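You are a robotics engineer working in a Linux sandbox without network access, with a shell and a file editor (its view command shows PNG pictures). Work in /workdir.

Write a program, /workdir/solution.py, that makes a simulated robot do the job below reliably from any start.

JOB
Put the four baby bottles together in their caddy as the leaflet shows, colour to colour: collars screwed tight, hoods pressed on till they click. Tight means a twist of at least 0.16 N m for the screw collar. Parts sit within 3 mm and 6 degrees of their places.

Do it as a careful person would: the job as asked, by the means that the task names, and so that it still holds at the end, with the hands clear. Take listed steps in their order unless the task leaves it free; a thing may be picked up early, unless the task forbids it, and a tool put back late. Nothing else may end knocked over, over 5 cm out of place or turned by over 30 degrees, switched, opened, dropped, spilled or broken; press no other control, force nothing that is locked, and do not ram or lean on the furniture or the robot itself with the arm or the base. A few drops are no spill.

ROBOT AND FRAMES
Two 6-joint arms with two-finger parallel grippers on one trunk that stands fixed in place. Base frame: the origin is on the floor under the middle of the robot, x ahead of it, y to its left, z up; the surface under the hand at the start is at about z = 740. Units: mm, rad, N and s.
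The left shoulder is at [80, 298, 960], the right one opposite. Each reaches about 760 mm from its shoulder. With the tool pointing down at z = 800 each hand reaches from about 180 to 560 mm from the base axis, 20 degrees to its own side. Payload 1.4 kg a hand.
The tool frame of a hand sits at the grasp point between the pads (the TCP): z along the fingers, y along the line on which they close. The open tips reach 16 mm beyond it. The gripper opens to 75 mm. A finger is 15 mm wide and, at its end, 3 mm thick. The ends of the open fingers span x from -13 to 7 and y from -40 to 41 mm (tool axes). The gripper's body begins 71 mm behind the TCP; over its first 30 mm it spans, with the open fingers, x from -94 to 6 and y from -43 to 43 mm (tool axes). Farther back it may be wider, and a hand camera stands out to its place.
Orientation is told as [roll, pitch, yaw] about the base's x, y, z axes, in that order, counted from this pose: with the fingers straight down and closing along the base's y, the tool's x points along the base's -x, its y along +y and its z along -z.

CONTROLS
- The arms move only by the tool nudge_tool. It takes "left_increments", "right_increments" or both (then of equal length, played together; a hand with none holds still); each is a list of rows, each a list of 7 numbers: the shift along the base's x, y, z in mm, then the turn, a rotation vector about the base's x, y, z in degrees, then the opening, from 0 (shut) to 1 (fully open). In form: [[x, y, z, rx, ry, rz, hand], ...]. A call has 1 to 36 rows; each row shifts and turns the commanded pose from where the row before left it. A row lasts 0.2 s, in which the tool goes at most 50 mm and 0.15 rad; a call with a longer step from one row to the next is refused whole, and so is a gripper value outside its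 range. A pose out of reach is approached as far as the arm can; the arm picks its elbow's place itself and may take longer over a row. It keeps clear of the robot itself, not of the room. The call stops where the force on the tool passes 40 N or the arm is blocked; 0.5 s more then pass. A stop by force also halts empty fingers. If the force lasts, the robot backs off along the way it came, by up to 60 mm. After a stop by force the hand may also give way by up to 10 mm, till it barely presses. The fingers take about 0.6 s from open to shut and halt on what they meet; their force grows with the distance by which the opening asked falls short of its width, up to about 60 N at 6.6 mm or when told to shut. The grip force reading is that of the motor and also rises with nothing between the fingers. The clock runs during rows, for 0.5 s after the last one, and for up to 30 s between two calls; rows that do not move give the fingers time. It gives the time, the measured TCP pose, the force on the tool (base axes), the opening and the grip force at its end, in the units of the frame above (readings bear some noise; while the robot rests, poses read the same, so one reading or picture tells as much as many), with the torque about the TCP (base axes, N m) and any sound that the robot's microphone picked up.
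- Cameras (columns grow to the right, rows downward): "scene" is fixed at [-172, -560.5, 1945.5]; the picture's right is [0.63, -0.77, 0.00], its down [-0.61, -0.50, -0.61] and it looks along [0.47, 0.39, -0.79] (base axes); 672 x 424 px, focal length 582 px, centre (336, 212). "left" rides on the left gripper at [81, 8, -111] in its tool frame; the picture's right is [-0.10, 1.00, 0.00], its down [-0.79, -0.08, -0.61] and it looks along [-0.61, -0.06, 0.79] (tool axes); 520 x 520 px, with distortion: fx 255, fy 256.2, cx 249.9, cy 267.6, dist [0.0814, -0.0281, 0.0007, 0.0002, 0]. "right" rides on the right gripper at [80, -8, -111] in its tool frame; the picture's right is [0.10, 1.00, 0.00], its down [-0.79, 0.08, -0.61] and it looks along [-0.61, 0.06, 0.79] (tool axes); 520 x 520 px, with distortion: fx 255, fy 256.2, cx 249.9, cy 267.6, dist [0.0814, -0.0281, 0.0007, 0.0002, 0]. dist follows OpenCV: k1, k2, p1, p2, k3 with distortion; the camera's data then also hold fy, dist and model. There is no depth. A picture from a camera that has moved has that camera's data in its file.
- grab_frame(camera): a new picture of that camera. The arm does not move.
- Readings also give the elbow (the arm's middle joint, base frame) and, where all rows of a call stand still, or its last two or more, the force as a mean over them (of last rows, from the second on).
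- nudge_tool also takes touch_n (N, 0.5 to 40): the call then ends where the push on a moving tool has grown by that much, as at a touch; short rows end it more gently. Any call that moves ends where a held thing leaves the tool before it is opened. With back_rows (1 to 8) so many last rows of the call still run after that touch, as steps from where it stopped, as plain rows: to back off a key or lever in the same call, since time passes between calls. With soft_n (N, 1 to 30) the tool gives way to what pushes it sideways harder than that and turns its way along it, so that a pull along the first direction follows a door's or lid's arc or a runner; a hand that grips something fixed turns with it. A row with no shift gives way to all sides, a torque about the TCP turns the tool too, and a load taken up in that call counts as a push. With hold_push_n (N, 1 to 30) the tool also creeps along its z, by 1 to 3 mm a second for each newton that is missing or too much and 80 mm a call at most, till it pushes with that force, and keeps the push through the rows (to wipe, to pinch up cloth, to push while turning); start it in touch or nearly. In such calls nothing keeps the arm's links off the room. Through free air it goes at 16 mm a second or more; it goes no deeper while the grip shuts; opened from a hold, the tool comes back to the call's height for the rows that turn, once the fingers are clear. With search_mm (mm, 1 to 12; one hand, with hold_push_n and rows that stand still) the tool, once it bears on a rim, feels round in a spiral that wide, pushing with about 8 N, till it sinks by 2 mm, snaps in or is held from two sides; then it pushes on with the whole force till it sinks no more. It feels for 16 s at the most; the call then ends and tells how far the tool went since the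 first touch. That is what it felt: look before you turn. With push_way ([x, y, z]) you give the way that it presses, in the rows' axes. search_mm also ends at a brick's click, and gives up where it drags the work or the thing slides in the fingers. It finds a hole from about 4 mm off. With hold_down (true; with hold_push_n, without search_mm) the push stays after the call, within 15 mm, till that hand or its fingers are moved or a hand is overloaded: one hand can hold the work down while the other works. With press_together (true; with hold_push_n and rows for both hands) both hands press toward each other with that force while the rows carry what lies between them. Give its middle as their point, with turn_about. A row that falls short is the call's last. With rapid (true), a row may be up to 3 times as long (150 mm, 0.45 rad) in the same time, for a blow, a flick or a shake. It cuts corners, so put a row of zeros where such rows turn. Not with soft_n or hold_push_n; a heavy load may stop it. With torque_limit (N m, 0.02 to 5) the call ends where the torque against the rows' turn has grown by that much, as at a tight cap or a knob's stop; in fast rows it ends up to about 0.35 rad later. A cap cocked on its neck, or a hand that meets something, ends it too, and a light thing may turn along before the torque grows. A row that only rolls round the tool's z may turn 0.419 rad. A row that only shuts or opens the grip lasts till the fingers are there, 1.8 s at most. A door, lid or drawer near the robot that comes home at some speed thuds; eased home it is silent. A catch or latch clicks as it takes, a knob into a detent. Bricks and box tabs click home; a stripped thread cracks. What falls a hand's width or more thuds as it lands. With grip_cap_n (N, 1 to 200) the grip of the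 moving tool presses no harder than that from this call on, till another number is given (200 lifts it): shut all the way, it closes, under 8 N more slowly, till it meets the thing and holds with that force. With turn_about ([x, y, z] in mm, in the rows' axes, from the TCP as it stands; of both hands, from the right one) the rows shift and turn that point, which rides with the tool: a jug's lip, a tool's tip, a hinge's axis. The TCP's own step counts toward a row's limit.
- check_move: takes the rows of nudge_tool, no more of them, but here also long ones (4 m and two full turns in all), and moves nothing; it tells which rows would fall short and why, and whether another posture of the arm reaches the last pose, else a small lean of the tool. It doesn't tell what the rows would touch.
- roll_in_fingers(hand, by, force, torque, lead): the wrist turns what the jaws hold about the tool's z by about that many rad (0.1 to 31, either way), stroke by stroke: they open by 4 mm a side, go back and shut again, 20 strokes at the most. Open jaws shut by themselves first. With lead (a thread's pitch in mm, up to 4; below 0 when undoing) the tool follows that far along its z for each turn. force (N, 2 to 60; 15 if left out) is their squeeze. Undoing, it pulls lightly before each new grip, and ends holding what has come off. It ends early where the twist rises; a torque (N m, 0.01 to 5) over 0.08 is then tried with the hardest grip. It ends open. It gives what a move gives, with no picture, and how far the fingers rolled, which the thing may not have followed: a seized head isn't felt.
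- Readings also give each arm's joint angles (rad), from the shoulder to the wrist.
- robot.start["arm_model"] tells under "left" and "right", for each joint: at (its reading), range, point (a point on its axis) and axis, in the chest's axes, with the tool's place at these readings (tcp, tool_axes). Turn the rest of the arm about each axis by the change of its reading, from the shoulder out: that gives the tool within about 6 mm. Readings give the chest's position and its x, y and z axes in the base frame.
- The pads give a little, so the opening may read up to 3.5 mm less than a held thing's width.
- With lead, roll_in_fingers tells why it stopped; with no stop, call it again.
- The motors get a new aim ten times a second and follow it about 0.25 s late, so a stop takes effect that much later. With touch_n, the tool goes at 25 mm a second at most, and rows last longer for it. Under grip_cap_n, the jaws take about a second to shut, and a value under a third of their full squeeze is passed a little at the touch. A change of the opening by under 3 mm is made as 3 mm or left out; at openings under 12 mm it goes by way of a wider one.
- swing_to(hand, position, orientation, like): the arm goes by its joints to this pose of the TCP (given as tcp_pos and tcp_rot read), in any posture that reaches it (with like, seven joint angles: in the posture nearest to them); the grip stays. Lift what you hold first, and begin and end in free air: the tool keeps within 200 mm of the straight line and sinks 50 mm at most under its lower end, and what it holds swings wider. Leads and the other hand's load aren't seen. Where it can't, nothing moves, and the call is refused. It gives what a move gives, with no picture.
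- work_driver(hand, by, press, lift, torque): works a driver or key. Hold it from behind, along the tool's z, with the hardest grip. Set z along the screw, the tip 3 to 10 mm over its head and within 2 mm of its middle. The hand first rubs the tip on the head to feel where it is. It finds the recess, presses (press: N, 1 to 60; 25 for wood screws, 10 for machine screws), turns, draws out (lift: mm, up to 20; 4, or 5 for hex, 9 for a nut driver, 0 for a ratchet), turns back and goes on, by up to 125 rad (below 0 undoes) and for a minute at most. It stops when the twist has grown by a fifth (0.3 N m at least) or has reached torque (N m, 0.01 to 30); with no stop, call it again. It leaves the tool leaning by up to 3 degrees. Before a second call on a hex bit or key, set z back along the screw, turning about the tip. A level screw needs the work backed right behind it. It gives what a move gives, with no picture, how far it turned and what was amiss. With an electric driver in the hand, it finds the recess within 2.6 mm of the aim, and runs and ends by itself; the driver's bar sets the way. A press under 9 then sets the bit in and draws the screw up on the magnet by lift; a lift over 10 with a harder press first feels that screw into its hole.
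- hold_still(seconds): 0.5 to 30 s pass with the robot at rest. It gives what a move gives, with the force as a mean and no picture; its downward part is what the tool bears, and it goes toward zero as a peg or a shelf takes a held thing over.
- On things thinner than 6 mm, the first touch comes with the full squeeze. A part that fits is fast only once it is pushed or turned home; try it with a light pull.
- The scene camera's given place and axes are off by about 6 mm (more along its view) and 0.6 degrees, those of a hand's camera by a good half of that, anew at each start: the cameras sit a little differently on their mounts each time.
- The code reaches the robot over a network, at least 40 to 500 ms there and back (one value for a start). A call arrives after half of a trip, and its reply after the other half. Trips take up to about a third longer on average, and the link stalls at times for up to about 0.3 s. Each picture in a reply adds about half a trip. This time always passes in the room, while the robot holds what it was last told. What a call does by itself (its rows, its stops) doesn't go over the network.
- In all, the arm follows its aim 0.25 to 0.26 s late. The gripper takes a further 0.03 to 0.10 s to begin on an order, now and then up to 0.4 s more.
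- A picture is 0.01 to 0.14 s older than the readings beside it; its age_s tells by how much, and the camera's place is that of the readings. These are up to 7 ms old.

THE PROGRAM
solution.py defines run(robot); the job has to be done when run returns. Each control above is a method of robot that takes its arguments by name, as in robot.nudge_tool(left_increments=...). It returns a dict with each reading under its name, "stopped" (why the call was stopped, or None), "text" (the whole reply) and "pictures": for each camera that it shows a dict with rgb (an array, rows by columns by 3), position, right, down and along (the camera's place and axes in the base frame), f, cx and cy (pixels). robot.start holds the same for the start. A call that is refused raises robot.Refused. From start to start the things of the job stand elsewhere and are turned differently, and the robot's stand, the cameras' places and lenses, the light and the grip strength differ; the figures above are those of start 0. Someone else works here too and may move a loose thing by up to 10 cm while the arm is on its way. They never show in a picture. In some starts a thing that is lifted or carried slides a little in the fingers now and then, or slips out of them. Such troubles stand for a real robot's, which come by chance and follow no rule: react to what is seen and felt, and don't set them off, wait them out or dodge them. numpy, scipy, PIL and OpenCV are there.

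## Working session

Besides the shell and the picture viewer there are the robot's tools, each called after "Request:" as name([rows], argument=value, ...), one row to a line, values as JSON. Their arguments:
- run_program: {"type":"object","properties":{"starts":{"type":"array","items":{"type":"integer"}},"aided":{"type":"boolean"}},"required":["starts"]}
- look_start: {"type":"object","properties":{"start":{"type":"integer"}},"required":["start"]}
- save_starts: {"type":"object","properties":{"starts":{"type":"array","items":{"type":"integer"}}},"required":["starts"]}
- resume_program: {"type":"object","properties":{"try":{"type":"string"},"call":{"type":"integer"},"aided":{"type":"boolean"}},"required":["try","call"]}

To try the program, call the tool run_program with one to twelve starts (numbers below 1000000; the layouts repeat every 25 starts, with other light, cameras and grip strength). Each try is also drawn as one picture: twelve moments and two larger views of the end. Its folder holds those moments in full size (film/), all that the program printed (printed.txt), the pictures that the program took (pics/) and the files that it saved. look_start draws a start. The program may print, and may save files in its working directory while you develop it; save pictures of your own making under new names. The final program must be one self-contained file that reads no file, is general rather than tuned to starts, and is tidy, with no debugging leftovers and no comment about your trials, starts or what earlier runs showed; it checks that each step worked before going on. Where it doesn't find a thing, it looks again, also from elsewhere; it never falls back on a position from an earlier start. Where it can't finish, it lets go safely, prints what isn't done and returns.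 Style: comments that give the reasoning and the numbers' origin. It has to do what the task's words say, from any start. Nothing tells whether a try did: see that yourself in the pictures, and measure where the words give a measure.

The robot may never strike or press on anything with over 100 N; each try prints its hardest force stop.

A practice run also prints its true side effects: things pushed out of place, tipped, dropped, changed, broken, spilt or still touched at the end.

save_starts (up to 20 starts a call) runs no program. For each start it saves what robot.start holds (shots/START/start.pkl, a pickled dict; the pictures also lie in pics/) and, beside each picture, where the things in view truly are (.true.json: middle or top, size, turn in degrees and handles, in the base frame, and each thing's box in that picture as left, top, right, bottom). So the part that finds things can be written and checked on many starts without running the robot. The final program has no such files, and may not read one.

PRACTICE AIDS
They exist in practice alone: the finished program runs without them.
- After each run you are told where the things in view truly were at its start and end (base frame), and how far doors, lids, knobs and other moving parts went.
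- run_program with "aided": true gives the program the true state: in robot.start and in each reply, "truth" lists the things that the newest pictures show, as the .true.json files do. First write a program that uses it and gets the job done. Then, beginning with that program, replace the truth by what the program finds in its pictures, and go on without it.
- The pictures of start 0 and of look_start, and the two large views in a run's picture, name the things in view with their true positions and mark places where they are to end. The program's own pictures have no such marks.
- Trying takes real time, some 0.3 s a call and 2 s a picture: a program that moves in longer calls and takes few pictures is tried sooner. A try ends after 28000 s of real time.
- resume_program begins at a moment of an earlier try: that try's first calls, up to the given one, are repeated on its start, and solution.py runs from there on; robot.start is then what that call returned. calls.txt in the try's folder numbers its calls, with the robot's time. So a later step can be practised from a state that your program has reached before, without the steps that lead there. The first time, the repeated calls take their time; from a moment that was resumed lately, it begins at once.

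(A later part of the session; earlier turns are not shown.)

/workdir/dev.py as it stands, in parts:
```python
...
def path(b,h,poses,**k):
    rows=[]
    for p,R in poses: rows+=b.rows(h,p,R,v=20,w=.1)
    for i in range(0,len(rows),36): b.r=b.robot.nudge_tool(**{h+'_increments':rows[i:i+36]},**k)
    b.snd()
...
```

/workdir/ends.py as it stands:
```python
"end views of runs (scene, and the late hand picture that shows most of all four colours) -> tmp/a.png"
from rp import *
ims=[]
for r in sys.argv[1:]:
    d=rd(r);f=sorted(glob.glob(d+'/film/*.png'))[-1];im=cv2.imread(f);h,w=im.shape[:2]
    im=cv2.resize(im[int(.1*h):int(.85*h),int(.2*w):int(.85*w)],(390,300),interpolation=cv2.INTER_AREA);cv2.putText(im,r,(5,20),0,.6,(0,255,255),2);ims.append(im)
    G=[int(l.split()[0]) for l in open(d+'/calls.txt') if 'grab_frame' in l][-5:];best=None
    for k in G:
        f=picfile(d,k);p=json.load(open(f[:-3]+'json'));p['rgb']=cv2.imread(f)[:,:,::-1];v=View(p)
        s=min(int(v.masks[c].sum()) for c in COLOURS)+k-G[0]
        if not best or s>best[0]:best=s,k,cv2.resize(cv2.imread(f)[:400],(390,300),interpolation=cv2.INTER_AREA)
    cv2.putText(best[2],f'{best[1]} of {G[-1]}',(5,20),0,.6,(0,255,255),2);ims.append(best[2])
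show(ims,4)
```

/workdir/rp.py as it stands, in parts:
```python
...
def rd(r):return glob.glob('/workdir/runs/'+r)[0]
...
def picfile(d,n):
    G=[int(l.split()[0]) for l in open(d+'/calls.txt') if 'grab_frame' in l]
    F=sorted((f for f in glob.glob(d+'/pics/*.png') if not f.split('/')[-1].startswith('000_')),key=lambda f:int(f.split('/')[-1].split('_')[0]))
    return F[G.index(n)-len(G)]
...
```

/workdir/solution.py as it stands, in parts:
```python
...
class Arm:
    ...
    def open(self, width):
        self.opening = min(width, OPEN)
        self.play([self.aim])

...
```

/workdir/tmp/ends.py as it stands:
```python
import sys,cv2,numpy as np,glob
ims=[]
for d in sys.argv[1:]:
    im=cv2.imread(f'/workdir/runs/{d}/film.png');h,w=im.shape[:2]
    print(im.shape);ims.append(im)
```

Request:
run_program(starts=[111,112,113,114,115,116])

```text
start 111: the program ran to its end; ended at 2480 s after 1325 calls; force stops 0; side effects: none; picture: runs/076_start111/film.png
truly, at the start (base frame, mm): bottle caddy middle [574.0, 130.0, 756.0], turned -93.0 degrees; baby bottle middle [412.0, 385.0, 790.0], turned 55.0 degrees; vent tube middle [579.0, -97.0, 753.0], turned 25.0 degrees; teat middle [464.0, 29.0, 760.0], turned -103.0 degrees; baby bottle middle [455.0, 234.0, 790.0], turned -141.0 degrees; vent tube middle [487.0, -250.0, 753.0], turned 104.0 degrees; teat middle [380.0, 57.0, 760.0], turned -121.0 degrees; baby bottle middle [526.0, 407.0, 790.0], turned 5.0 degrees; vent tube middle [499.0, -369.0, 753.0], turned -84.0 degrees; teat middle [675.0, 73.0, 760.0], turned 171.0 degrees; baby bottle middle [653.0, 550.0, 790.0], turned 51.0 degrees; vent tube middle [693.0, -301.0, 753.0], turned -26.0 degrees; teat middle [696.0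, -134.0, 760.0], turned -140.0 degrees; screw collar middle [380.0, -58.0, 749.0], turned -66.0 degrees; bottle hood middle [451.0, 141.0, 764.0], turned 90.0 degrees; screw collar middle [624.0, -201.0, 749.0], turned 3.0 degrees
truly, at the end (base frame, mm): bottle caddy middle [531.0, 136.0, 756.0], turned -109.0 degrees; baby bottle middle [571.0, 253.0, 798.0], turned 111.0 degrees; vent tube middle [545.0, 174.0, 816.0], turned 52.0 degrees; baby bottle middle [545.0, 174.0, 798.0], turned -105.0 degrees; vent tube middle [571.0, 253.0, 816.0], turned 148.0 degrees; baby bottle middle [518.0, 98.0, 798.0], turned -14.0 degrees; baby bottle middle [493.0, 20.0, 798.0], turned 116.0 degrees; vent tube middle [517.0, 98.0, 816.0], turned 54.0 degrees; screw collar middle [571.0, 253.0, 846.0], turned -149.0 degrees; bottle hood middle [572.0, 253.0, 874.0], turned 97.0 degrees; screw collar middle [545.0, 174.0, 846.0], turned -65.0 degrees; bottle hood middle [545.0, 174.0, 873.0], turned 170.0 degrees; screw collar middle [518.0, 98.0, 846.0], turned 74.0 degrees; bottle hood middle [517.0, 98.0, 874.0], turned 34.0 degrees; screw collar middle [493.0, 20.0, 846.0], turned -107.0 degrees; bottle hood middle [493.0, 19.0, 874.0], turned 1.0 degrees
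Trying again: the pink bottle is not where it was.
Trying again: the right arm stopped: stopped in row 8 (right hand): the held thing left the tool; the commanded pose is now the measured one.

start 112: the program ran to its end; ended at 1860 s after 1011 calls; force stops 0; side effects: none; picture: runs/076_start112/film.png
truly, at the start (base frame, mm): bottle caddy middle [482.0, -90.0, 756.0], turned -90.0 degrees; baby bottle middle [360.0, -39.0, 790.0], turned -79.0 degrees; vent tube middle [544.0, -555.0, 753.0], turned -76.0 degrees; teat middle [272.0, -315.0, 760.0], turned -85.0 degrees; baby bottle middle [355.0, 74.0, 790.0], turned -128.0 degrees; vent tube middle [456.0, -559.0, 753.0], turned -66.0 degrees; teat middle [541.0, -379.0, 760.0], turned 64.0 degrees; baby bottle middle [674.0, 293.0, 790.0], turned 121.0 degrees; vent tube middle [341.0, -315.0, 753.0], turned 74.0 degrees; teat middle [398.0, -237.0, 760.0], turned 39.0 degrees; baby bottle middle [402.0, 231.0, 790.0], turned 36.0 degrees; vent tube middle [267.0, -540.0, 753.0], turned -174.0 degrees; teat middle [593.0, -269.0, 760.0], turned 96.0 degrees; screw collar middle [253.0, -389.0, 749.0], turned -17.0 degrees; bottle hood middle [292.0, 360.0, 764.0], turned -180.0 degrees; screw collar middle [261.0, -33.0, 749.0], turned 122.0 degrees
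truly, at the end (base frame, mm): bottle caddy middle [482.0, -90.0, 756.0], turned -90.0 degrees; baby bottle middle [484.0, 33.0, 798.0], turned -32.0 degrees; vent tube middle [481.0, -130.0, 816.0], turned 86.0 degrees; baby bottle middle [484.0, -49.0, 798.0], turned -6.0 degrees; vent tube middle [483.0, 33.0, 816.0], turned 164.0 degrees; baby bottle middle [481.0, -131.0, 798.0], turned 109.0 degrees; vent tube middle [484.0, -49.0, 816.0], turned -99.0 degrees; baby bottle middle [481.0, -214.0, 798.0], turned 39.0 degrees; screw collar middle [484.0, 33.0, 846.0], turned -179.0 degrees; bottle hood middle [484.0, 33.0, 873.0], turned 76.0 degrees; screw collar middle [484.0, -49.0, 846.0], turned 67.0 degrees; bottle hood middle [484.0, -49.0, 873.0], turned -149.0 degrees; screw collar middle [481.0, -131.0, 846.0], turned -11.0 degrees; bottle hood middle [481.0, -131.0, 873.0], turned -60.0 degrees; screw collar middle [481.0, -214.0, 846.0], turned 59.0 degrees; bottle hood middle [481.0, -214.0, 873.0], turned 120.0 degrees

start 113: the program ran to its end; ended at 2163 s after 1094 calls; force stops 0; side effects: none; picture: runs/076_start113/film.png
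truly, at the start (base frame, mm): bottle caddy middle [547.0, 109.0, 756.0], turned 80.0 degrees; baby bottle middle [733.0, 399.0, 790.0], turned -177.0 degrees; vent tube middle [269.0, 44.0, 753.0], turned -15.0 degrees; teat middle [381.0, 239.0, 760.0], turned -2.0 degrees; baby bottle middle [326.0, 145.0, 790.0], turned -89.0 degrees; vent tube middle [592.0, -221.0, 755.0], turned 171.0 degrees; teat middle [473.0, -109.0, 760.0], turned 47.0 degrees; baby bottle middle [505.0, 577.0, 790.0], turned -142.0 degrees; vent tube middle [440.0, -362.0, 753.0], turned 118.0 degrees; teat middle [301.0, -366.0, 760.0], turned -178.0 degrees; baby bottle middle [427.0, 377.0, 790.0], turned -75.0 degrees; vent tube middle [611.0, -379.0, 753.0], turned -131.0 degrees; teat middle [664.0, -194.0, 760.0], turned 178.0 degrees; screw collar middle [315.0, -236.0, 749.0], turned 78.0 degrees; bottle hood middle [550.0, 433.0, 764.0], turned 28.0 degrees; screw collar middle [400.0, -184.0, 749.0], turned 95.0 degrees
truly, at the end (base frame, mm): bottle caddy middle [507.0, 105.0, 756.0], turned 73.0 degrees; baby bottle middle [472.0, -13.0, 798.0], turned -173.0 degrees; vent tube middle [497.0, 64.0, 816.0], turned 119.0 degrees; baby bottle middle [497.0, 65.0, 798.0], turned -34.0 degrees; vent tube middle [544.0, 223.0, 816.0], turned 137.0 degrees; baby bottle middle [521.0, 144.0, 798.0], turned -180.0 degrees; vent tube middle [473.0, -12.0, 816.0], turned 171.0 degrees; baby bottle middle [544.0, 222.0, 798.0], turned -44.0 degrees; vent tube middle [520.0, 144.0, 816.0], turned 170.0 degrees; screw collar middle [472.0, -13.0, 846.0], turned 11.0 degrees; bottle hood middle [472.0, -13.0, 873.0], turned -9.0 degrees; screw collar middle [497.0, 65.0, 846.0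], turned 13.0 degrees; bottle hood middle [497.0, 65.0, 873.0], turned -149.0 degrees; screw collar middle [521.0, 144.0, 846.0], turned 154.0 degrees; bottle hood middle [521.0, 144.0, 873.0], turned 21.0 degrees; screw collar middle [544.0, 222.0, 846.0], turned 139.0 degrees

start 114: the program ran to its end; ended at 2300 s after 1262 calls; force stops 0; side effects: none; picture: runs/076_start114/film.png
truly, at the start (base frame, mm): bottle caddy middle [583.0, -7.0, 756.0], turned -96.0 degrees; baby bottle middle [715.0, 451.0, 790.0], turned 17.0 degrees; vent tube middle [729.0, -264.0, 753.0], turned -22.0 degrees; teat middle [609.0, -223.0, 760.0], turned -53.0 degrees; baby bottle middle [497.0, 272.0, 790.0], turned -48.0 degrees; vent tube middle [600.0, -318.0, 753.0], turned 110.0 degrees; teat middle [360.0, -283.0, 760.0], turned 180.0 degrees; baby bottle middle [665.0, 262.0, 790.0], turned -123.0 degrees; vent tube middle [434.0, -481.0, 753.0], turned -118.0 degrees; teat middle [540.0, -229.0, 760.0], turned -102.0 degrees; baby bottle middle [355.0, 71.0, 790.0], turned 20.0 degrees; vent tube middle [548.0, -451.0, 753.0], turned -42.0 degrees; teat middle [621.0, -460.0, 760.0], turned -87.0 degrees; screw collar middle [464.0, -20.0, 749.0], turned -41.0 degrees; bottle hood middle [445.0, 405.0, 764.0], turned -99.0 degrees; screw collar middle [442.0, -294.0, 749.0], turned 88.0 degrees
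truly, at the end (base frame, mm): bottle caddy middle [569.0, -4.0, 756.0], turned -99.0 degrees; baby bottle middle [587.0, 117.0, 798.0], turned 32.0 degrees; vent tube middle [561.0, -44.0, 816.0], turned 67.0 degrees; baby bottle middle [575.0, 37.0, 798.0], turned 87.0 degrees; baby bottle middle [561.0, -45.0, 798.0], turned -126.0 degrees; baby bottle middle [548.0, -125.0, 798.0], turned 124.0 degrees; vent tube middle [574.0, 37.0, 816.0], turned -56.0 degrees; screw collar middle [587.0, 117.0, 846.0], turned -37.0 degrees; bottle hood middle [587.0, 117.0, 873.0], turned -148.0 degrees; screw collar middle [575.0, 37.0, 846.0], turned 178.0 degrees; bottle hood middle [575.0, 37.0, 873.0], turned 61.0 degrees; screw collar middle [561.0, -45.0, 846.0], turned -82.0 degrees; bottle hood middle [561.0, -45.0, 873.0], turned 22.0 degrees; screw collar middle [548.0, -125.0, 846.0], turned -3.0 degrees; bottle hood middle [548.0, -125.0, 874.0], turned -93.0 degrees; drying stand middle [522.0, -375.0, 780.0], turned -90.0 degrees
Trying again: a place is out of reach.
Trying again: the right arm stopped: something is in the way.

start 115: the program ran to its end; ended at 2617 s after 1263 calls; force stops 0; side effects: none; picture: runs/076_start115/film.png
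truly, at the start (base frame, mm): bottle caddy middle [532.0, 10.0, 756.0], turned -90.0 degrees; baby bottle middle [557.0, 498.0, 790.0], turned -59.0 degrees; vent tube middle [419.0, -496.0, 753.0], turned -160.0 degrees; teat middle [493.0, -238.0, 760.0], turned -175.0 degrees; baby bottle middle [559.0, 333.0, 790.0], turned 19.0 degrees; vent tube middle [488.0, -497.0, 755.0], turned 10.0 degrees; teat middle [393.0, -123.0, 760.0], turned -179.0 degrees; baby bottle middle [502.0, 242.0, 790.0], turned 72.0 degrees; vent tube middle [597.0, -236.0, 753.0], turned -133.0 degrees; teat middle [619.0, -293.0, 760.0], turned -106.0 degrees; baby bottle middle [806.0, 329.0, 790.0], turned 125.0 degrees; vent tube middle [522.0, -342.0, 753.0], turned -41.0 degrees; teat middle [615.0, -155.0, 760.0], turned 162.0 degrees; screw collar middle [305.0, -294.0, 749.0], turned -21.0 degrees; bottle hood middle [434.0, 397.0, 764.0], turned -26.0 degrees; screw collar middle [406.0, -219.0, 749.0], turned 149.0 degrees
truly, at the end (base frame, mm): bottle caddy middle [492.0, 0.0, 756.0], turned -92.0 degrees; baby bottle middle [496.0, 122.0, 798.0], turned -87.0 degrees; vent tube middle [491.0, -41.0, 816.0], turned 162.0 degrees; baby bottle middle [494.0, 40.0, 798.0], turned 31.0 degrees; vent tube middle [497.0, 121.0, 816.0], turned 159.0 degrees; baby bottle middle [491.0, -41.0, 798.0], turned 67.0 degrees; vent tube middle [489.0, -124.0, 816.0], turned -153.0 degrees; baby bottle middle [488.0, -124.0, 798.0], turned -134.0 degrees; vent tube middle [494.0, 40.0, 816.0], turned 175.0 degrees; screw collar middle [496.0, 122.0, 846.0], turned -13.0 degrees; bottle hood middle [496.0, 122.0, 873.0], turned -65.0 degrees; screw collar middle [494.0, 40.0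, 846.0], turned 62.0 degrees; bottle hood middle [494.0, 40.0, 873.0], turned 122.0 degrees; screw collar middle [491.0, -41.0, 846.0], turned 4.0 degrees; bottle hood middle [491.0, -41.0, 873.0], turned -63.0 degrees; screw collar middle [488.0, -124.0, 846.0], turned -72.0 degrees
Trying again: the purple collar is not where it was.

start 116: the program ran to its end; ended at 2595 s after 1182 calls; force stops 0; side effects: none; picture: runs/076_start116/film.png
truly, at the start (base frame, mm): bottle caddy middle [532.0, -40.0, 756.0], turned -90.0 degrees; baby bottle middle [633.0, 161.0, 790.0], turned -117.0 degrees; vent tube middle [520.0, -525.0, 753.0], turned 122.0 degrees; teat middle [650.0, -373.0, 760.0], turned -55.0 degrees; baby bottle middle [372.0, 268.0, 790.0], turned 58.0 degrees; vent tube middle [430.0, -513.0, 753.0], turned 8.0 degrees; teat middle [490.0, -339.0, 760.0], turned 4.0 degrees; baby bottle middle [408.0, 158.0, 790.0], turned -29.0 degrees; vent tube middle [422.0, -338.0, 753.0], turned -130.0 degrees; teat middle [573.0, -311.0, 760.0], turned 163.0 degrees; baby bottle middle [543.0, 211.0, 790.0], turned -170.0 degrees; vent tube middle [615.0, -467.0, 753.0], turned 50.0 degrees; teat middle [766.0, -288.0, 760.0], turned -25.0 degrees; screw collar middle [288.0, -367.0, 749.0], turned 74.0 degrees; bottle hood middle [285.0, 99.0, 764.0], turned 79.0 degrees; screw collar middle [414.0, -152.0, 749.0], turned -151.0 degrees
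truly, at the end (base frame, mm): bottle caddy middle [499.0, -68.0, 756.0], turned -69.0 degrees; baby bottle middle [455.0, 48.0, 798.0], turned -34.0 degrees; baby bottle middle [485.0, -29.0, 798.0], turned 117.0 degrees; baby bottle middle [514.0, -106.0, 798.0], turned 87.0 degrees; baby bottle middle [543.0, -183.0, 798.0], turned -137.0 degrees; vent tube middle [514.0, -105.0, 816.0], turned -113.0 degrees; screw collar middle [455.0, 48.0, 846.0], turned 122.0 degrees; bottle hood middle [455.0, 48.0, 873.0], turned 94.0 degrees; screw collar middle [485.0, -29.0, 846.0], turned 146.0 degrees; bottle hood middle [485.0, -29.0, 873.0], turned 45.0 degrees; screw collar middle [514.0, -106.0, 846.0], turned -59.0 degrees; bottle hood middle [514.0, -106.0, 873.0], turned 36.0 degrees; screw collar middle [543.0, -183.0, 846.0], turned 133.0 degrees; bottle hood middle [543.0, -183.0, 873.0], turned -114.0 degrees; drying stand middle [434.0, -425.0, 780.0], turned -90.0 degrees
Trying again: the teal bottle is not where it was.
```

```bash
cd /workdir && cmp solution.py main.py && echo same && for s in 111 112 113 114 115 116; do echo "== $s"; cat runs/076_start$s/printed.txt | tail -5; done; ./py ends.py 076_start111 076_start112 076_start113 076_start114 076_start115 076_start116
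```

```text
same
== 111
Trying again: the pink bottle is not where it was.
Trying again: the right arm stopped: stopped in row 8 (right hand): the held thing left the tool; the commanded pose is now the measured one.
== 112
== 113
== 114
Trying again: a place is out of reach.
Trying again: the right arm stopped: something is in the way.
== 115
Trying again: the purple collar is not where it was.
== 116
Trying again: the teal bottle is not where it was.
```

View /workdir/tmp/a.png

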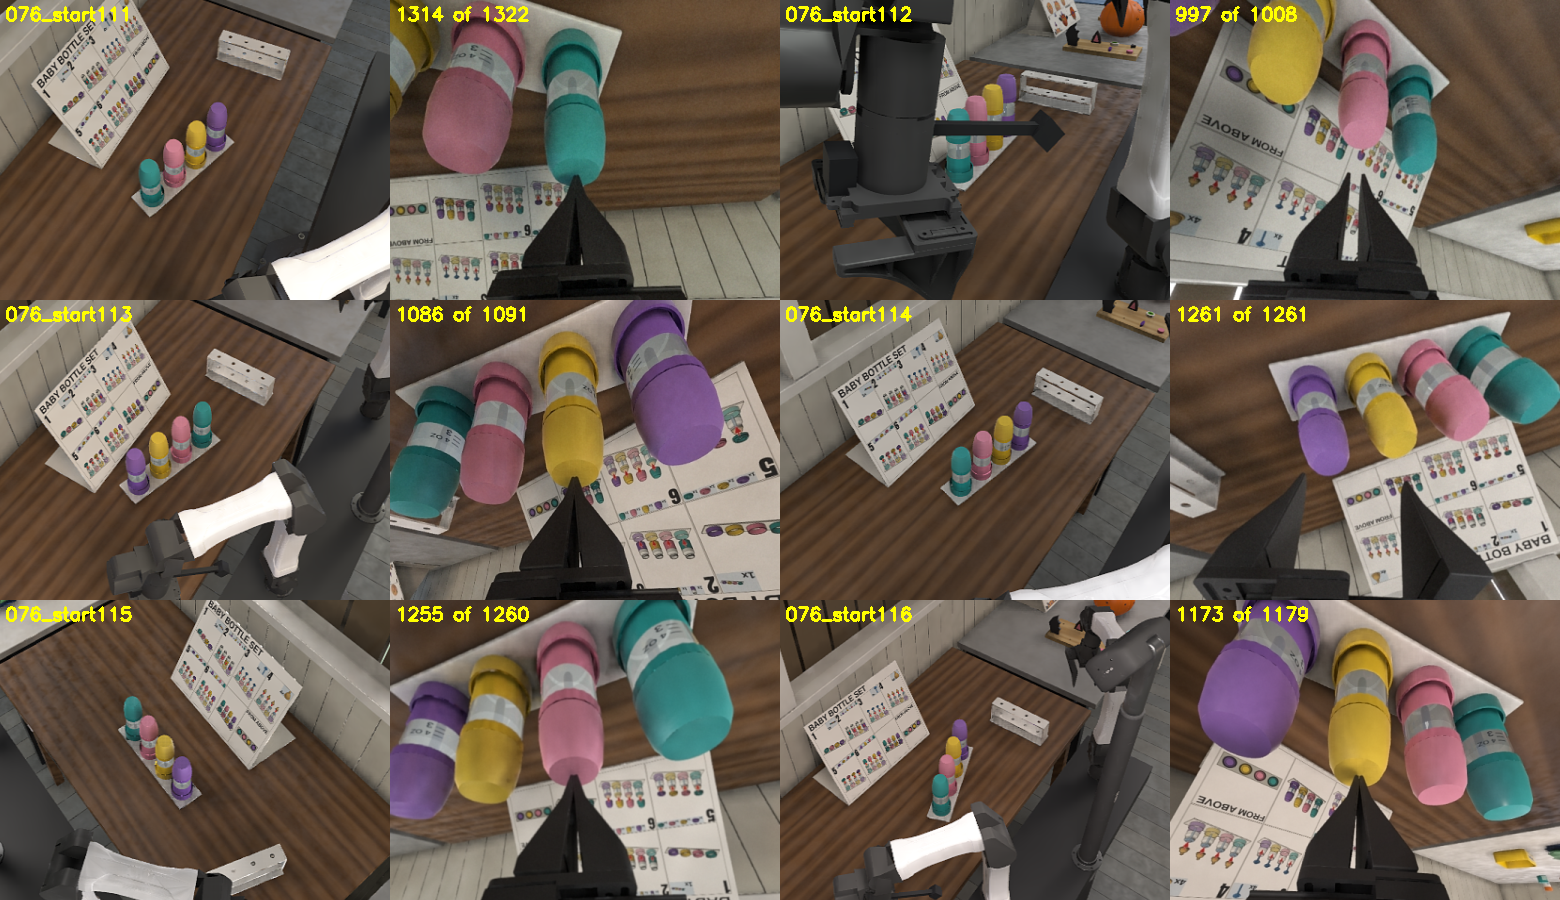

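```bash
cd /workdir && ls runs/076_start111 | head; grep -n -i -E "left the tool|thud|crack|blocked|in the way" runs/076_start111/calls.txt runs/076_start114/calls.txt | cut -c1-260 | head -20; echo; head -5 runs/076_start111/calls.txt | cut -c1-250; echo; for r in runs/075_start* runs/076_start*; do echo "$r: $(grep -c -i 'left the tool' $r/calls.txt) lost, $(grep -c -i thud $r/calls.txt) thud, $(grep -c -i 'Not done' $r/printed.txt) notdone"; done
```

```text
calls.txt
film
film.png
pics
printed.txt
solution.py

1 2.9 s nudge_tool
2 3.6 s swing_to
3 6.9 s nudge_tool
4 7.7 s swing_to
5 7.8 s grab_frame

runs/075_start106: 0 lost, 0 thud, 0 notdone
runs/075_start107: 0 lost, 0 thud, 0 notdone
runs/075_start108: 0 lost, 0 thud, 0 notdone
runs/075_start109: 0 lost, 0 thud, 0 notdone
runs/075_start110: 0 lost, 0 thud, 0 notdone
runs/075_start126: 0 lost, 0 thud, 0 notdone
runs/076_start111: 0 lost, 0 thud, 0 notdone
runs/076_start112: 0 lost, 0 thud, 0 notdone
runs/076_start113: 0 lost, 0 thud, 0 notdone
runs/076_start114: 0 lost, 0 thud, 0 notdone
runs/076_start115: 0 lost, 0 thud, 0 notdone
runs/076_start116: 0 lost, 0 thud, 0 notdone
```

```bash
cd /workdir && grep -n -i -E "\b(start [0-9]|run [0-9]|trial|debug|TODO|XXX|truth|aided|pickle|open\(|imwrite|np\.save|earlier run|in practice|was seen|observed)\b" solution.py | head -20; echo ---; sed -n 1,60p solution.py
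```

```text
1280:        """The rack has moved, by 10 cm at the most: what was seen round it no longer holds."""
1538:    def open(self, width):
2041:        """Find the caddy after a move: the place where its colours fit best is tried, till each cup was seen."""
2152:            # What is out of sight is taken to be where it was seen last; a moved caddy shows in any look.
2258:        arm.open(load.grip.opening)
2323:                arm.open(arm.width + 14)
2564:        arm.open(grip.opening)
2634:        arm.open(RACK_TOP.opening)
2842:        arm.open(BAND.opening)
---
"""Put four baby bottles together in their caddy, in the leaflet's order.

The leaflet's steps are: bottles into the cups of their colour, then vents, teats,
collars (screwed tight) and hoods (pressed till they click).

The arms' readings are off by millimetres and degrees, so everything is found with the
hand cameras.  Every part is a solid of revolution whose outline is fitted in each
picture, and one Kalman filter learns from these fits both where the parts are and how
the readings err.  A planner picks the arm and the grip for each part and sets a part
down on the way where no single grip serves both ends.

Units: mm, rad, N, N m.  A pose is a 4 x 4 matrix.
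"""
import copy
from collections import namedtuple
from functools import cached_property
from itertools import combinations

import cv2
import numpy as np
from scipy.optimize import least_squares, linear_sum_assignment
from scipy.spatial.transform import Rotation

# --------------------------------------------------------------------------- the things

TABLE = 740.0
UP = np.array([0.0, 0.0, 1.0])
CORNERS = np.array([(-1, -1, 0), (1, -1, 0), (1, 1, 0), (-1, 1, 0)])
COLOURS = ("teal", "pink", "yellow", "purple")      # in the order of the caddy's cups

# Hue (degrees) from, to; saturation from, to; least value.  The bands hold after a white balance
# on the grey gripper.  The wooden top lies at hue 20 to 31, just under the teats, and strays
# farther in the dark.  Yellow gets paler in the light, and warmer and fuller in the shade.
BANDS = {"teal": [(160, 194, .35, 1, .10)], "pink": [(325, 357, .22, .7, .2)], "purple": [(250, 295, .25, 1, .12)],
         "blue": [(200, 226, .33, 1, .15)], "yellow": [(43, 60, .42, 1, .12), (38, 60, .58, 1, .1)],
         "tan": [(32.5, 43, .3, .64, .3), (33.5, 46, .28, .6, .12)]}

# Outlines as (radius, height over the face that the part sits on), measured in calibrated pictures.
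# "bottle" is the coloured sleeve and "clear" the see-through rest, which only hides things.
PROFILES = {kind: np.array([(0, points[0][1]), *points, (0, points[-1][1])], float) for kind, points in {
    "cup": [(32, 6.8), (32.1, 31.7)],
    "bottle": [(24.4, 0), (27.1, 2.8), (27.3, 54)],
    "clear": [(26.3, 54), (26.3, 77), (21.5, 85), (21.5, 100)],
    "vent": [(2.5, -76.1), (4.6, -72.5), (4.8, -7.6), (15, -5.8), (17.6, -.1), (20.3, 0), (20.5, 2.2),
             (12.8, 2.2), (11.2, 11.4)],
    "teat": [(20.1, .5), (20.6, 1.5), (16, 3), (16.9, 10.1), (14.8, 17.2), (10.6, 21.6), (6.6, 26),
             (5.9, 30.1), (6.4, 34.5), (4.7, 38.3), (1.9, 39.5)],
    "collar": [(27.4, 0), (27.3, 9.5), (24.6, 12), (24, 17.3)],
    "hood": [(27.4, 0), (27.5, 10.2), (26.2, 22), (24, 35.7), (18.8, 47.4)]}.items()}
# Circles inside an outline where the colour ends: the two rims of a hole, the sleeve's ends.
RIMS = {"cup": [(29.3, 29.9), (28.8, 6.9)], "collar": [(17.2, 17.8), (17.2, 16.5)], "bottle": [(26.3, 53.8)]}
RIMS_FROM_BELOW = {"collar": [(23.0, 0.0), (17.2, 16.5)], "bottle": [(26.3, 53.8), (25.0, .6)]}
HOLLOW = (14.0, .5)                                 # the rim of a teat's
RADIUS = {kind: profile[:, 0].max() for kind, profile in PROFILES.items()}
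HEIGHT = {kind: profile[-1, 1] for kind, profile in PROFILES.items()}
HEIGHT["bottle"] = HEIGHT["clear"]

# How a part can lie about: its axis' angle from the vertical (degrees), and the height of
# that face's middle over the table.  A vent lies on its flange and tip, or hangs in the rack.
RESTS = {"cup": [(0, 0)], "bottle": [(0, 0)], "vent": [(78, 20), (0, 85.5)], "teat": [(0, 0)],
```

View /workdir/runs/076_start111/film.png

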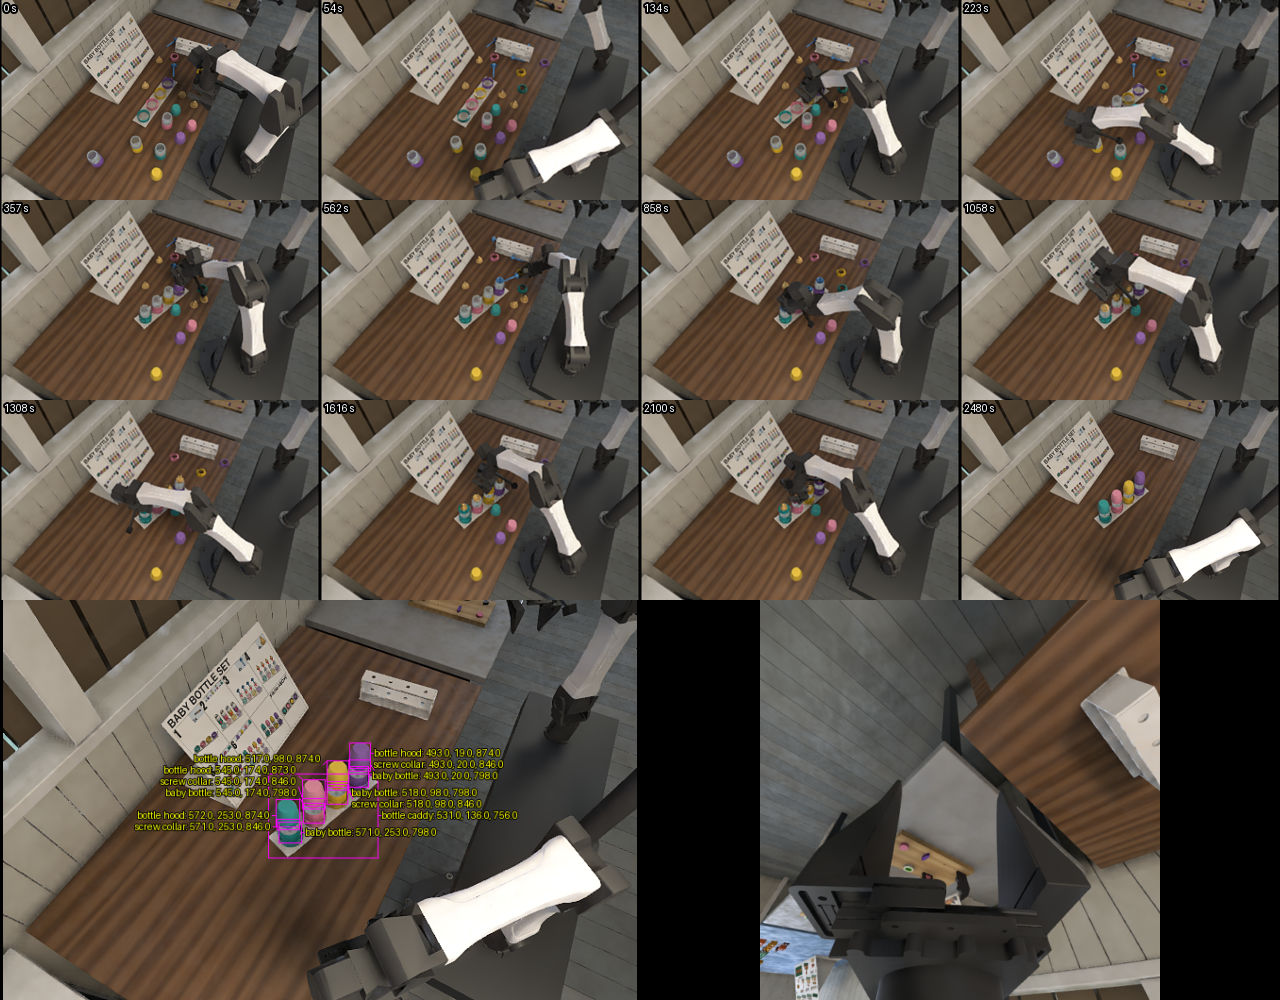

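```bash
cd /workdir && ls runs/076_start111/pics | grep png | wc -l; ls runs/076_start111/pics | grep scene | grep png | tr '\n' ' '; echo; ls runs/076_start114/pics | grep scene | grep png | tr '\n' ' '; echo; cat pm.py; grep -n "Trying again" solution.py
```

```text
390
000_scene.png 
000_scene.png 
"raw pictures of a run by call number -> tmp/a.png"
from rp import *
d=rd(sys.argv[1]);n=int(sys.argv[2]);ims=[]
G=[int(l.split()[0]) for l in open(d+'/calls.txt') if 'grab_frame' in l]
for a in sys.argv[3:]:
    k=min(G,key=lambda g:abs(g-int(a)));im=cv2.imread(picfile(d,k))[:400].copy();cv2.putText(im,str(k),(5,22),0,.8,(0,255,255),2)
    ims.append(cv2.resize(im,None,fx=3/max(n,3),fy=3/max(n,3),interpolation=cv2.INTER_AREA))
show(ims,n)
2409:                print(f"Trying again: {trouble}.")
```

```bash
cd /workdir && cat > tmp/sheet.py <<'E'
import sys,glob,cv2,numpy as np
run,side,a,b=sys.argv[1],sys.argv[2],int(sys.argv[3]),int(sys.argv[4])
fs=sorted(glob.glob(f'runs/{run}/pics/*_{side}.png'),key=lambda f:int(f.split('/')[-1].split('_')[0]))
print(len(fs))
ims=[]
for f in fs[a:b]:
    im=cv2.resize(cv2.imread(f),(130,130),interpolation=cv2.INTER_AREA)
    cv2.putText(im,f.split('/')[-1].split('_')[0],(2,12),0,.45,(0,255,255),1);ims.append(im)
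n=14
while len(ims)%n: ims.append(np.zeros_like(ims[0]))
cv2.imwrite('tmp/a.png',np.vstack([np.hstack(ims[i:i+n]) for i in range(0,len(ims),n)]))
E
./py tmp/sheet.py 076_start111 right 20 188
```

```text
93
```

View /workdir/tmp/a.png

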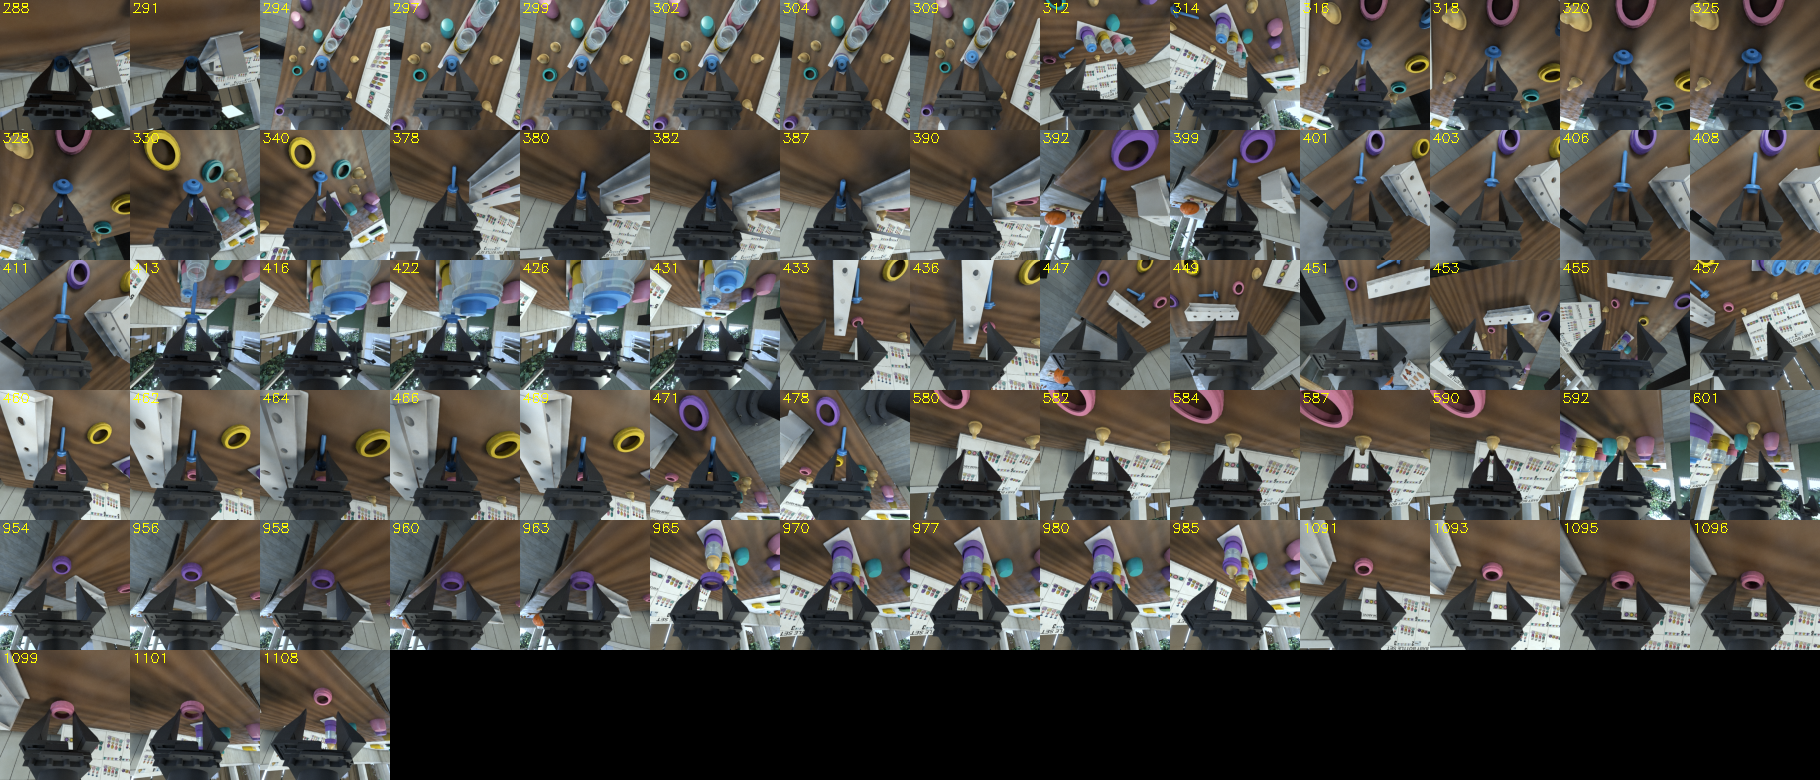

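```bash
cd /workdir && sed -n 431,448p runs/076_start111/calls.txt; sed -n 2615,2665p solution.py; ./py pm.py 076_start111 4 433 436 447 449
```

```text
431 804.8 s nudge_tool
432 811.5 s nudge_tool
433 811.5 s grab_frame
434 814.5 s nudge_tool
435 814.6 s grab_frame
436 817.8 s nudge_tool
437 820.0 s nudge_tool
438 822.2 s nudge_tool
439 822.3 s grab_frame
440 824.9 s nudge_tool
441 827.1 s nudge_tool
442 829.6 s nudge_tool
443 831.8 s nudge_tool
444 834.0 s nudge_tool
445 834.1 s grab_frame
446 835.8 s nudge_tool
447 837.2 s nudge_tool
448 837.3 s grab_frame
            return False
        arm = self.use(side)
        arm.opening, self.planned = RACK_TOP.opening, tool
        arm.travel(arm.joints([shifted(tool, STANDOFF * UP)])[0], self.room())
        arm.back, self.rack_lost = STANDOFF * UP, True
        for over in (25, 0):
            view, plate = self.look(arm), apply(inverse(self.camera(arm)) @ rack, rim_of(RACK - (10, 10, 0)))
            if view.coloured("wood", view.project(plate), 0).mean() > .15:
                raise Trouble("the rack is not where it was")
            arm.settle(shifted(tool, over * UP), 2, 2.5)
        arm.shut(RACK_TOP.force)
        if abs(arm.width - RACK_TOP.width) > 4:
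            raise Trouble("the rack is not in the fingers")
        try:
            for place in shifted(tool, 7 * UP), shifted(end, 7 * UP), end:
                arm.line(place, 3)
        finally:
            self.ground.rack = levelled(arm.tool @ inverse(tool), rack[:3, 3]) @ rack
        arm.relax()
        arm.open(RACK_TOP.opening)
        arm.leave()
        self.find_rack()
        return True

    # ---- the parts

    def seat(self, kind, colour, *without):
        base, (height, rise, _, _) = self.cups[colour], SEATS[kind]
        room = self.room(*self.beneath(base.position), *self.lying_on(kind, colour), *without)
        way_out = [rise / 2 * UP, (rise + 6) * UP]
        return Station(self.world, room, GRIPS[kind], base.position + height * UP, UP, way_out, base)

    def lying_on(self, kind, colour):
        place = self.cups[colour].position + SEATS[kind].height * UP
        return [b for b in self.loose(kind) if norm(b.position - place) < 20]

    def seated(self, body, colour, tilt=5):
        """Whether a part is on its seat.  Level and low enough, it is round or in the part below, which centres it.

        A collar gets the benefit of the doubt: it hooks into its thread at once, so that the bottle
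        would come up with it, and the press of the first stroke rights it anyway.
        """
        off = body.position - self.cups[colour].position - SEATS[body.kind].height * UP
        lowest, highest, tilt = (-8, 3.5, 2.5 * tilt) if body.kind == "collar" else (-3.5, 2.3, tilt)
        return norm(off[:2]) < 4.5 and lowest < off[2] < highest and body.axis[2] > np.cos(np.radians(tilt))

    def found_seated(self, kind):
        """Try whether a missing part has fallen home, where it does not stand out from the colours round it."""
        for colour in self.open_seats(kind):
            own = {"vent": "blue", "teat": "tan"}.get(kind, colour)
            if not self.complete(kind) and not self.lying_on(kind, colour) and not (own == colour and self.loose(kind, own)):
```

View /workdir/tmp/a.png

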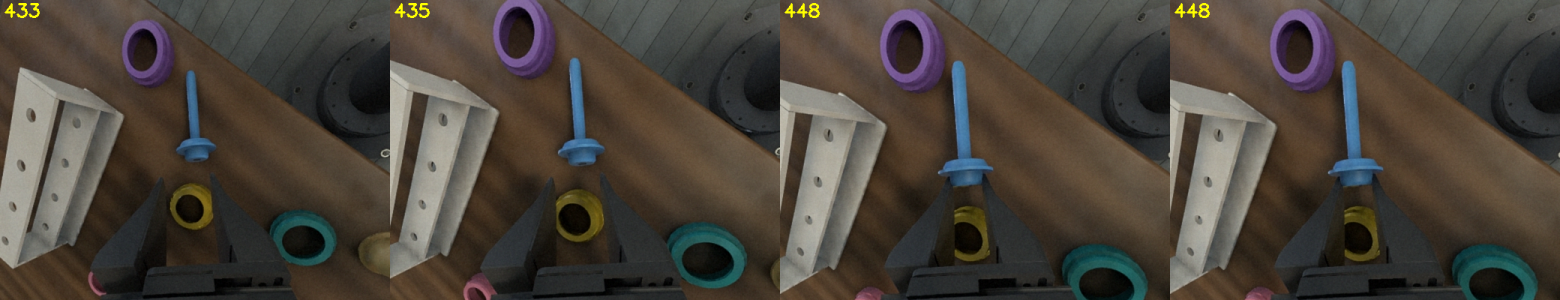

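```bash
cd /workdir && cat > tmp/mapn.py <<'E'
import sys; sys.path.insert(0,'.')
from rp import *
d=rd(sys.argv[1]);L=[l.split() for l in open(d+'/calls.txt')]
a,b=int(sys.argv[2]),int(sys.argv[3])
print(' | '.join(f"{l[0]} {l[1]} {l[3][:5]}"+(' '+picfile(d,int(l[0])).split('/')[-1][:-4] if 'grab' in l[3] else '') for l in L if a<=int(l[0])<=b))
E
./py tmp/mapn.py 076_start111 462 496; ./py tmp/sheet.py 076_start111 right 0 28; grep -n "def line" -A22 solution.py | head -60; grep -n "arm stopped" -B14 -A4 solution.py | head -70
```

```text
462 861.6 nudge | 463 863.8 nudge | 464 863.9 grab_ 514_left | 465 869.9 nudge | 466 870.0 grab_ 516_left | 467 873.0 nudge | 468 873.1 grab_ 518_left | 469 876.1 nudge | 470 876.2 grab_ 520_left | 471 878.5 nudge | 472 880.7 nudge | 473 882.9 nudge | 474 883.0 grab_ 524_left | 475 885.2 nudge | 476 886.6 nudge | 477 886.6 grab_ 527_left | 478 891.0 nudge | 479 891.1 grab_ 529_left | 480 893.7 nudge | 481 896.1 nudge | 482 896.2 grab_ 532_left | 483 898.8 nudge | 484 901.0 nudge | 485 901.1 grab_ 535_left | 486 902.2 nudge | 487 903.2 nudge | 488 905.4 nudge | 489 905.5 grab_ 540_left | 490 910.7 nudge | 491 910.8 grab_ 542_left | 492 913.8 nudge | 493 913.9 grab_ 544_left | 494 916.9 nudge | 495 917.0 grab_ 546_left | 496 919.4 nudge
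93
1487:    def line(self, goal, step=10.0):
1488-        self.must(self.follow(self.straight(goal, step)))
1489-
1490-    def haul(self, goal):
1491-        """Drag what is held to a pose.  Its friction bends the arm by 10 to 30 mm, so each leg aims ahead by as much."""
1492-        way, path = unit(goal[:3, 3] - self.tool[:3, 3]), self.straight(goal, 4)
1493-        for leg in np.array_split(path, 1 + len(path) // 3) + [path[-1:]] * 2:
1494-            torques = way @ levers(self.side, self.q)[:3] / 1000
1495-            force = (self.aim - self.q - self.sag) @ torques / (torques / STIFFNESS @ torques)
1496-            self.must(self.play(leg + self.sag + np.clip(force, 0, 10) * torques / STIFFNESS))
1497-
1498-    def near(self, goal, sideways, height):
1499-        error = self.tool[:3, 3] - goal[:3, 3]
1500-        return norm(error[:2]) < sideways and abs(error[2]) < height and gap(self.tool, goal)[1] < .015
1501-
1502-    def settle(self, goal, sideways=1.3, height=1.3, step=8.0):
1503-        """Go to a pose through free air, and try again till the readings agree.  Each try scatters by 0.6 mm."""
1504-        before = np.inf
1505-        for _ in range(5):
1506-            if self.near(goal, sideways, height):
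1507-                break
1508-            path = self.straight(goal, step)
1509-            self.must(self.play(np.vstack([path, path[-1] + ROCKING]) + self.sag))
--
2028:    def line_cups(self, since):
2029-        """Two cups that were seen after this look give the row: bring the others back on it.  Gives how many were seen."""
2030-        cups = [self.cups[colour] for colour in COLOURS]
2031-        seen = [step for step, cup in enumerate(cups) if cup.last > since]
2032-        for step, cup in enumerate(cups):
2033-            if len(seen) >= 2 and step not in seen:
2034-                first, last = cups[seen[0]].position, cups[seen[-1]].position
2035-                off = (first + (last - first) * (step - seen[0]) / (seen[-1] - seen[0]) - cup.position) * (1, 1, 0)
2036-                if norm(off) > 6:
2037-                    self.world.move(self.beneath(cup.position), pose(np.eye(3), off), spread(4, 0, 0))
2038-        return len(seen)
2039-
2040-    def find_caddy(self):
2041-        """Find the caddy after a move: the place where its colours fit best is tried, till each cup was seen."""
2042-        cups, visited, since = list(self.cups.values()), [], self.world.looks
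2043-        places = self.caddy() @ CADDY_MOVES
2044-        stacks = self.stacks()
2045-        for wanted in (4, 4, 4, 4, 4, 3, 3, 2):     # a bottle that was knocked over is never seen in its cup
2046-            points = apply(self.caddy(), np.array([(x, y, 60) for x in range(-200, 201, 50) for y in (-60, 0, 60)], float))
2047-            arm, view, _ = self.look_at(points, np.ones(len(points)), visited)
2048-            if sum(map(self.sees, cups)) < 2:
2049-                motions, fit = places @ inverse(self.caddy()), 0
2050-                for cup in cups:
--
2415:    def line_up(self):
2416-        """Any two cups give the caddy's row.  Keep the cups on the best such row, and add guesses for its gaps."""
2417-        cups, rows = self.loose("cup"), []
2418-        for a, b in combinations(cups, 2):
2419-            steps = COLOURS.index(b.colour) - COLOURS.index(a.colour)
2420-            if steps and abs(norm(b.position - a.position) / abs(steps) - SPACING) < 6:
2421-                rows.append({colour: a.position + (b.position - a.position) * (step - COLOURS.index(a.colour)) / steps
2422-                             for step, colour in enumerate(COLOURS)})
2423-        if not rows:
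2424-            return False
2425-        row = max(rows, key=lambda row: sum(cup.seen for cup in cups if norm(cup.position - row[cup.colour]) < 15))
2426-        for colour, place in row.items():
1466-            goal, self.pushed = np.where(moving, q, goal), bend(self.side, q, force)
1467-            aims.append(goal + slack + self.pushed)
1468-        return self.play(aims, **options)
1469-
1470-    def joints(self, tools):
1471-        path = np.array([self.world.joints(self.side, tool) for tool in tools])
1472-        if (margins(path) < (.01, .01, .12, .01, .01, .01)).any():
1473-            raise Trouble("a place is out of reach")
1474-        return path
1475-
1476-    def must(self, stop):
1477-        if stop:
1478-            if self.load:
1479-                self.load.bumps += 1
1480:            raise Trouble(f"the {self.side} arm stopped: {stop}")
1481-
1482-    def straight(self, goal, step):
1483-        """The postures on a straight way to a pose, `step` mm to a row."""
1484-        distance, angle = gap(self.tool, goal)
```

View /workdir/tmp/a.png

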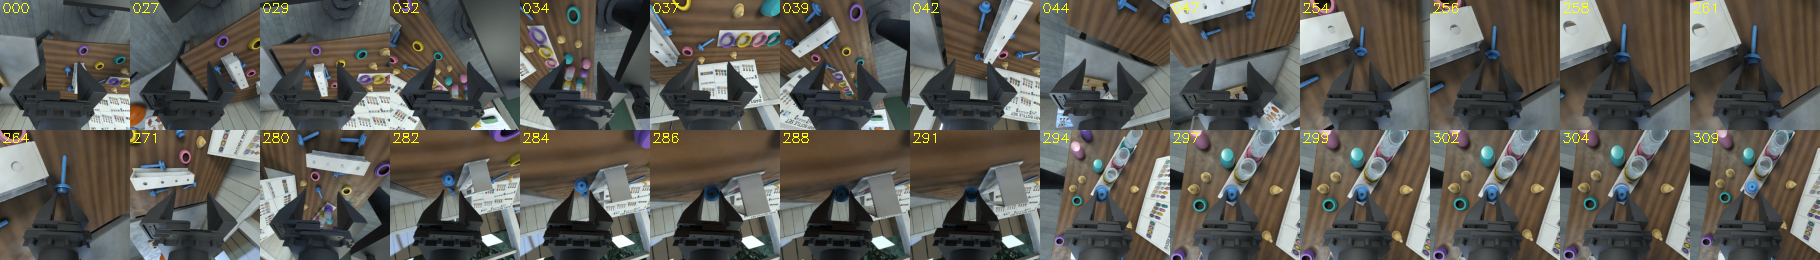

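```bash
cd /workdir && grep -n "something is in the way" -B16 -A2 solution.py | head -60; ./py tmp/sheet.py 076_start114 right 8 176
```

```text
1499-        error = self.tool[:3, 3] - goal[:3, 3]
1500-        return norm(error[:2]) < sideways and abs(error[2]) < height and gap(self.tool, goal)[1] < .015
1501-
1502-    def settle(self, goal, sideways=1.3, height=1.3, step=8.0):
1503-        """Go to a pose through free air, and try again till the readings agree.  Each try scatters by 0.6 mm."""
1504-        before = np.inf
1505-        for _ in range(5):
1506-            if self.near(goal, sideways, height):
1507-                break
1508-            path = self.straight(goal, step)
1509-            self.must(self.play(np.vstack([path, path[-1] + ROCKING]) + self.sag))
1510-            error = gap(self.tool, goal)[0]
1511-            # In free air each try halves the error, and the shoulder stays within twice its friction.
1512-            if error > max(7, .8 * before) and abs(self.aim - self.q)[:2].max() > 2 * FRICTION[1]:
1513-                self.sag = np.zeros(6)
1514-                self.relax()
1515:                self.must("something is in the way")
1516-            before = error
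1517-            sag = self.sag + .5 * (path[-1] - self.q)
201
```

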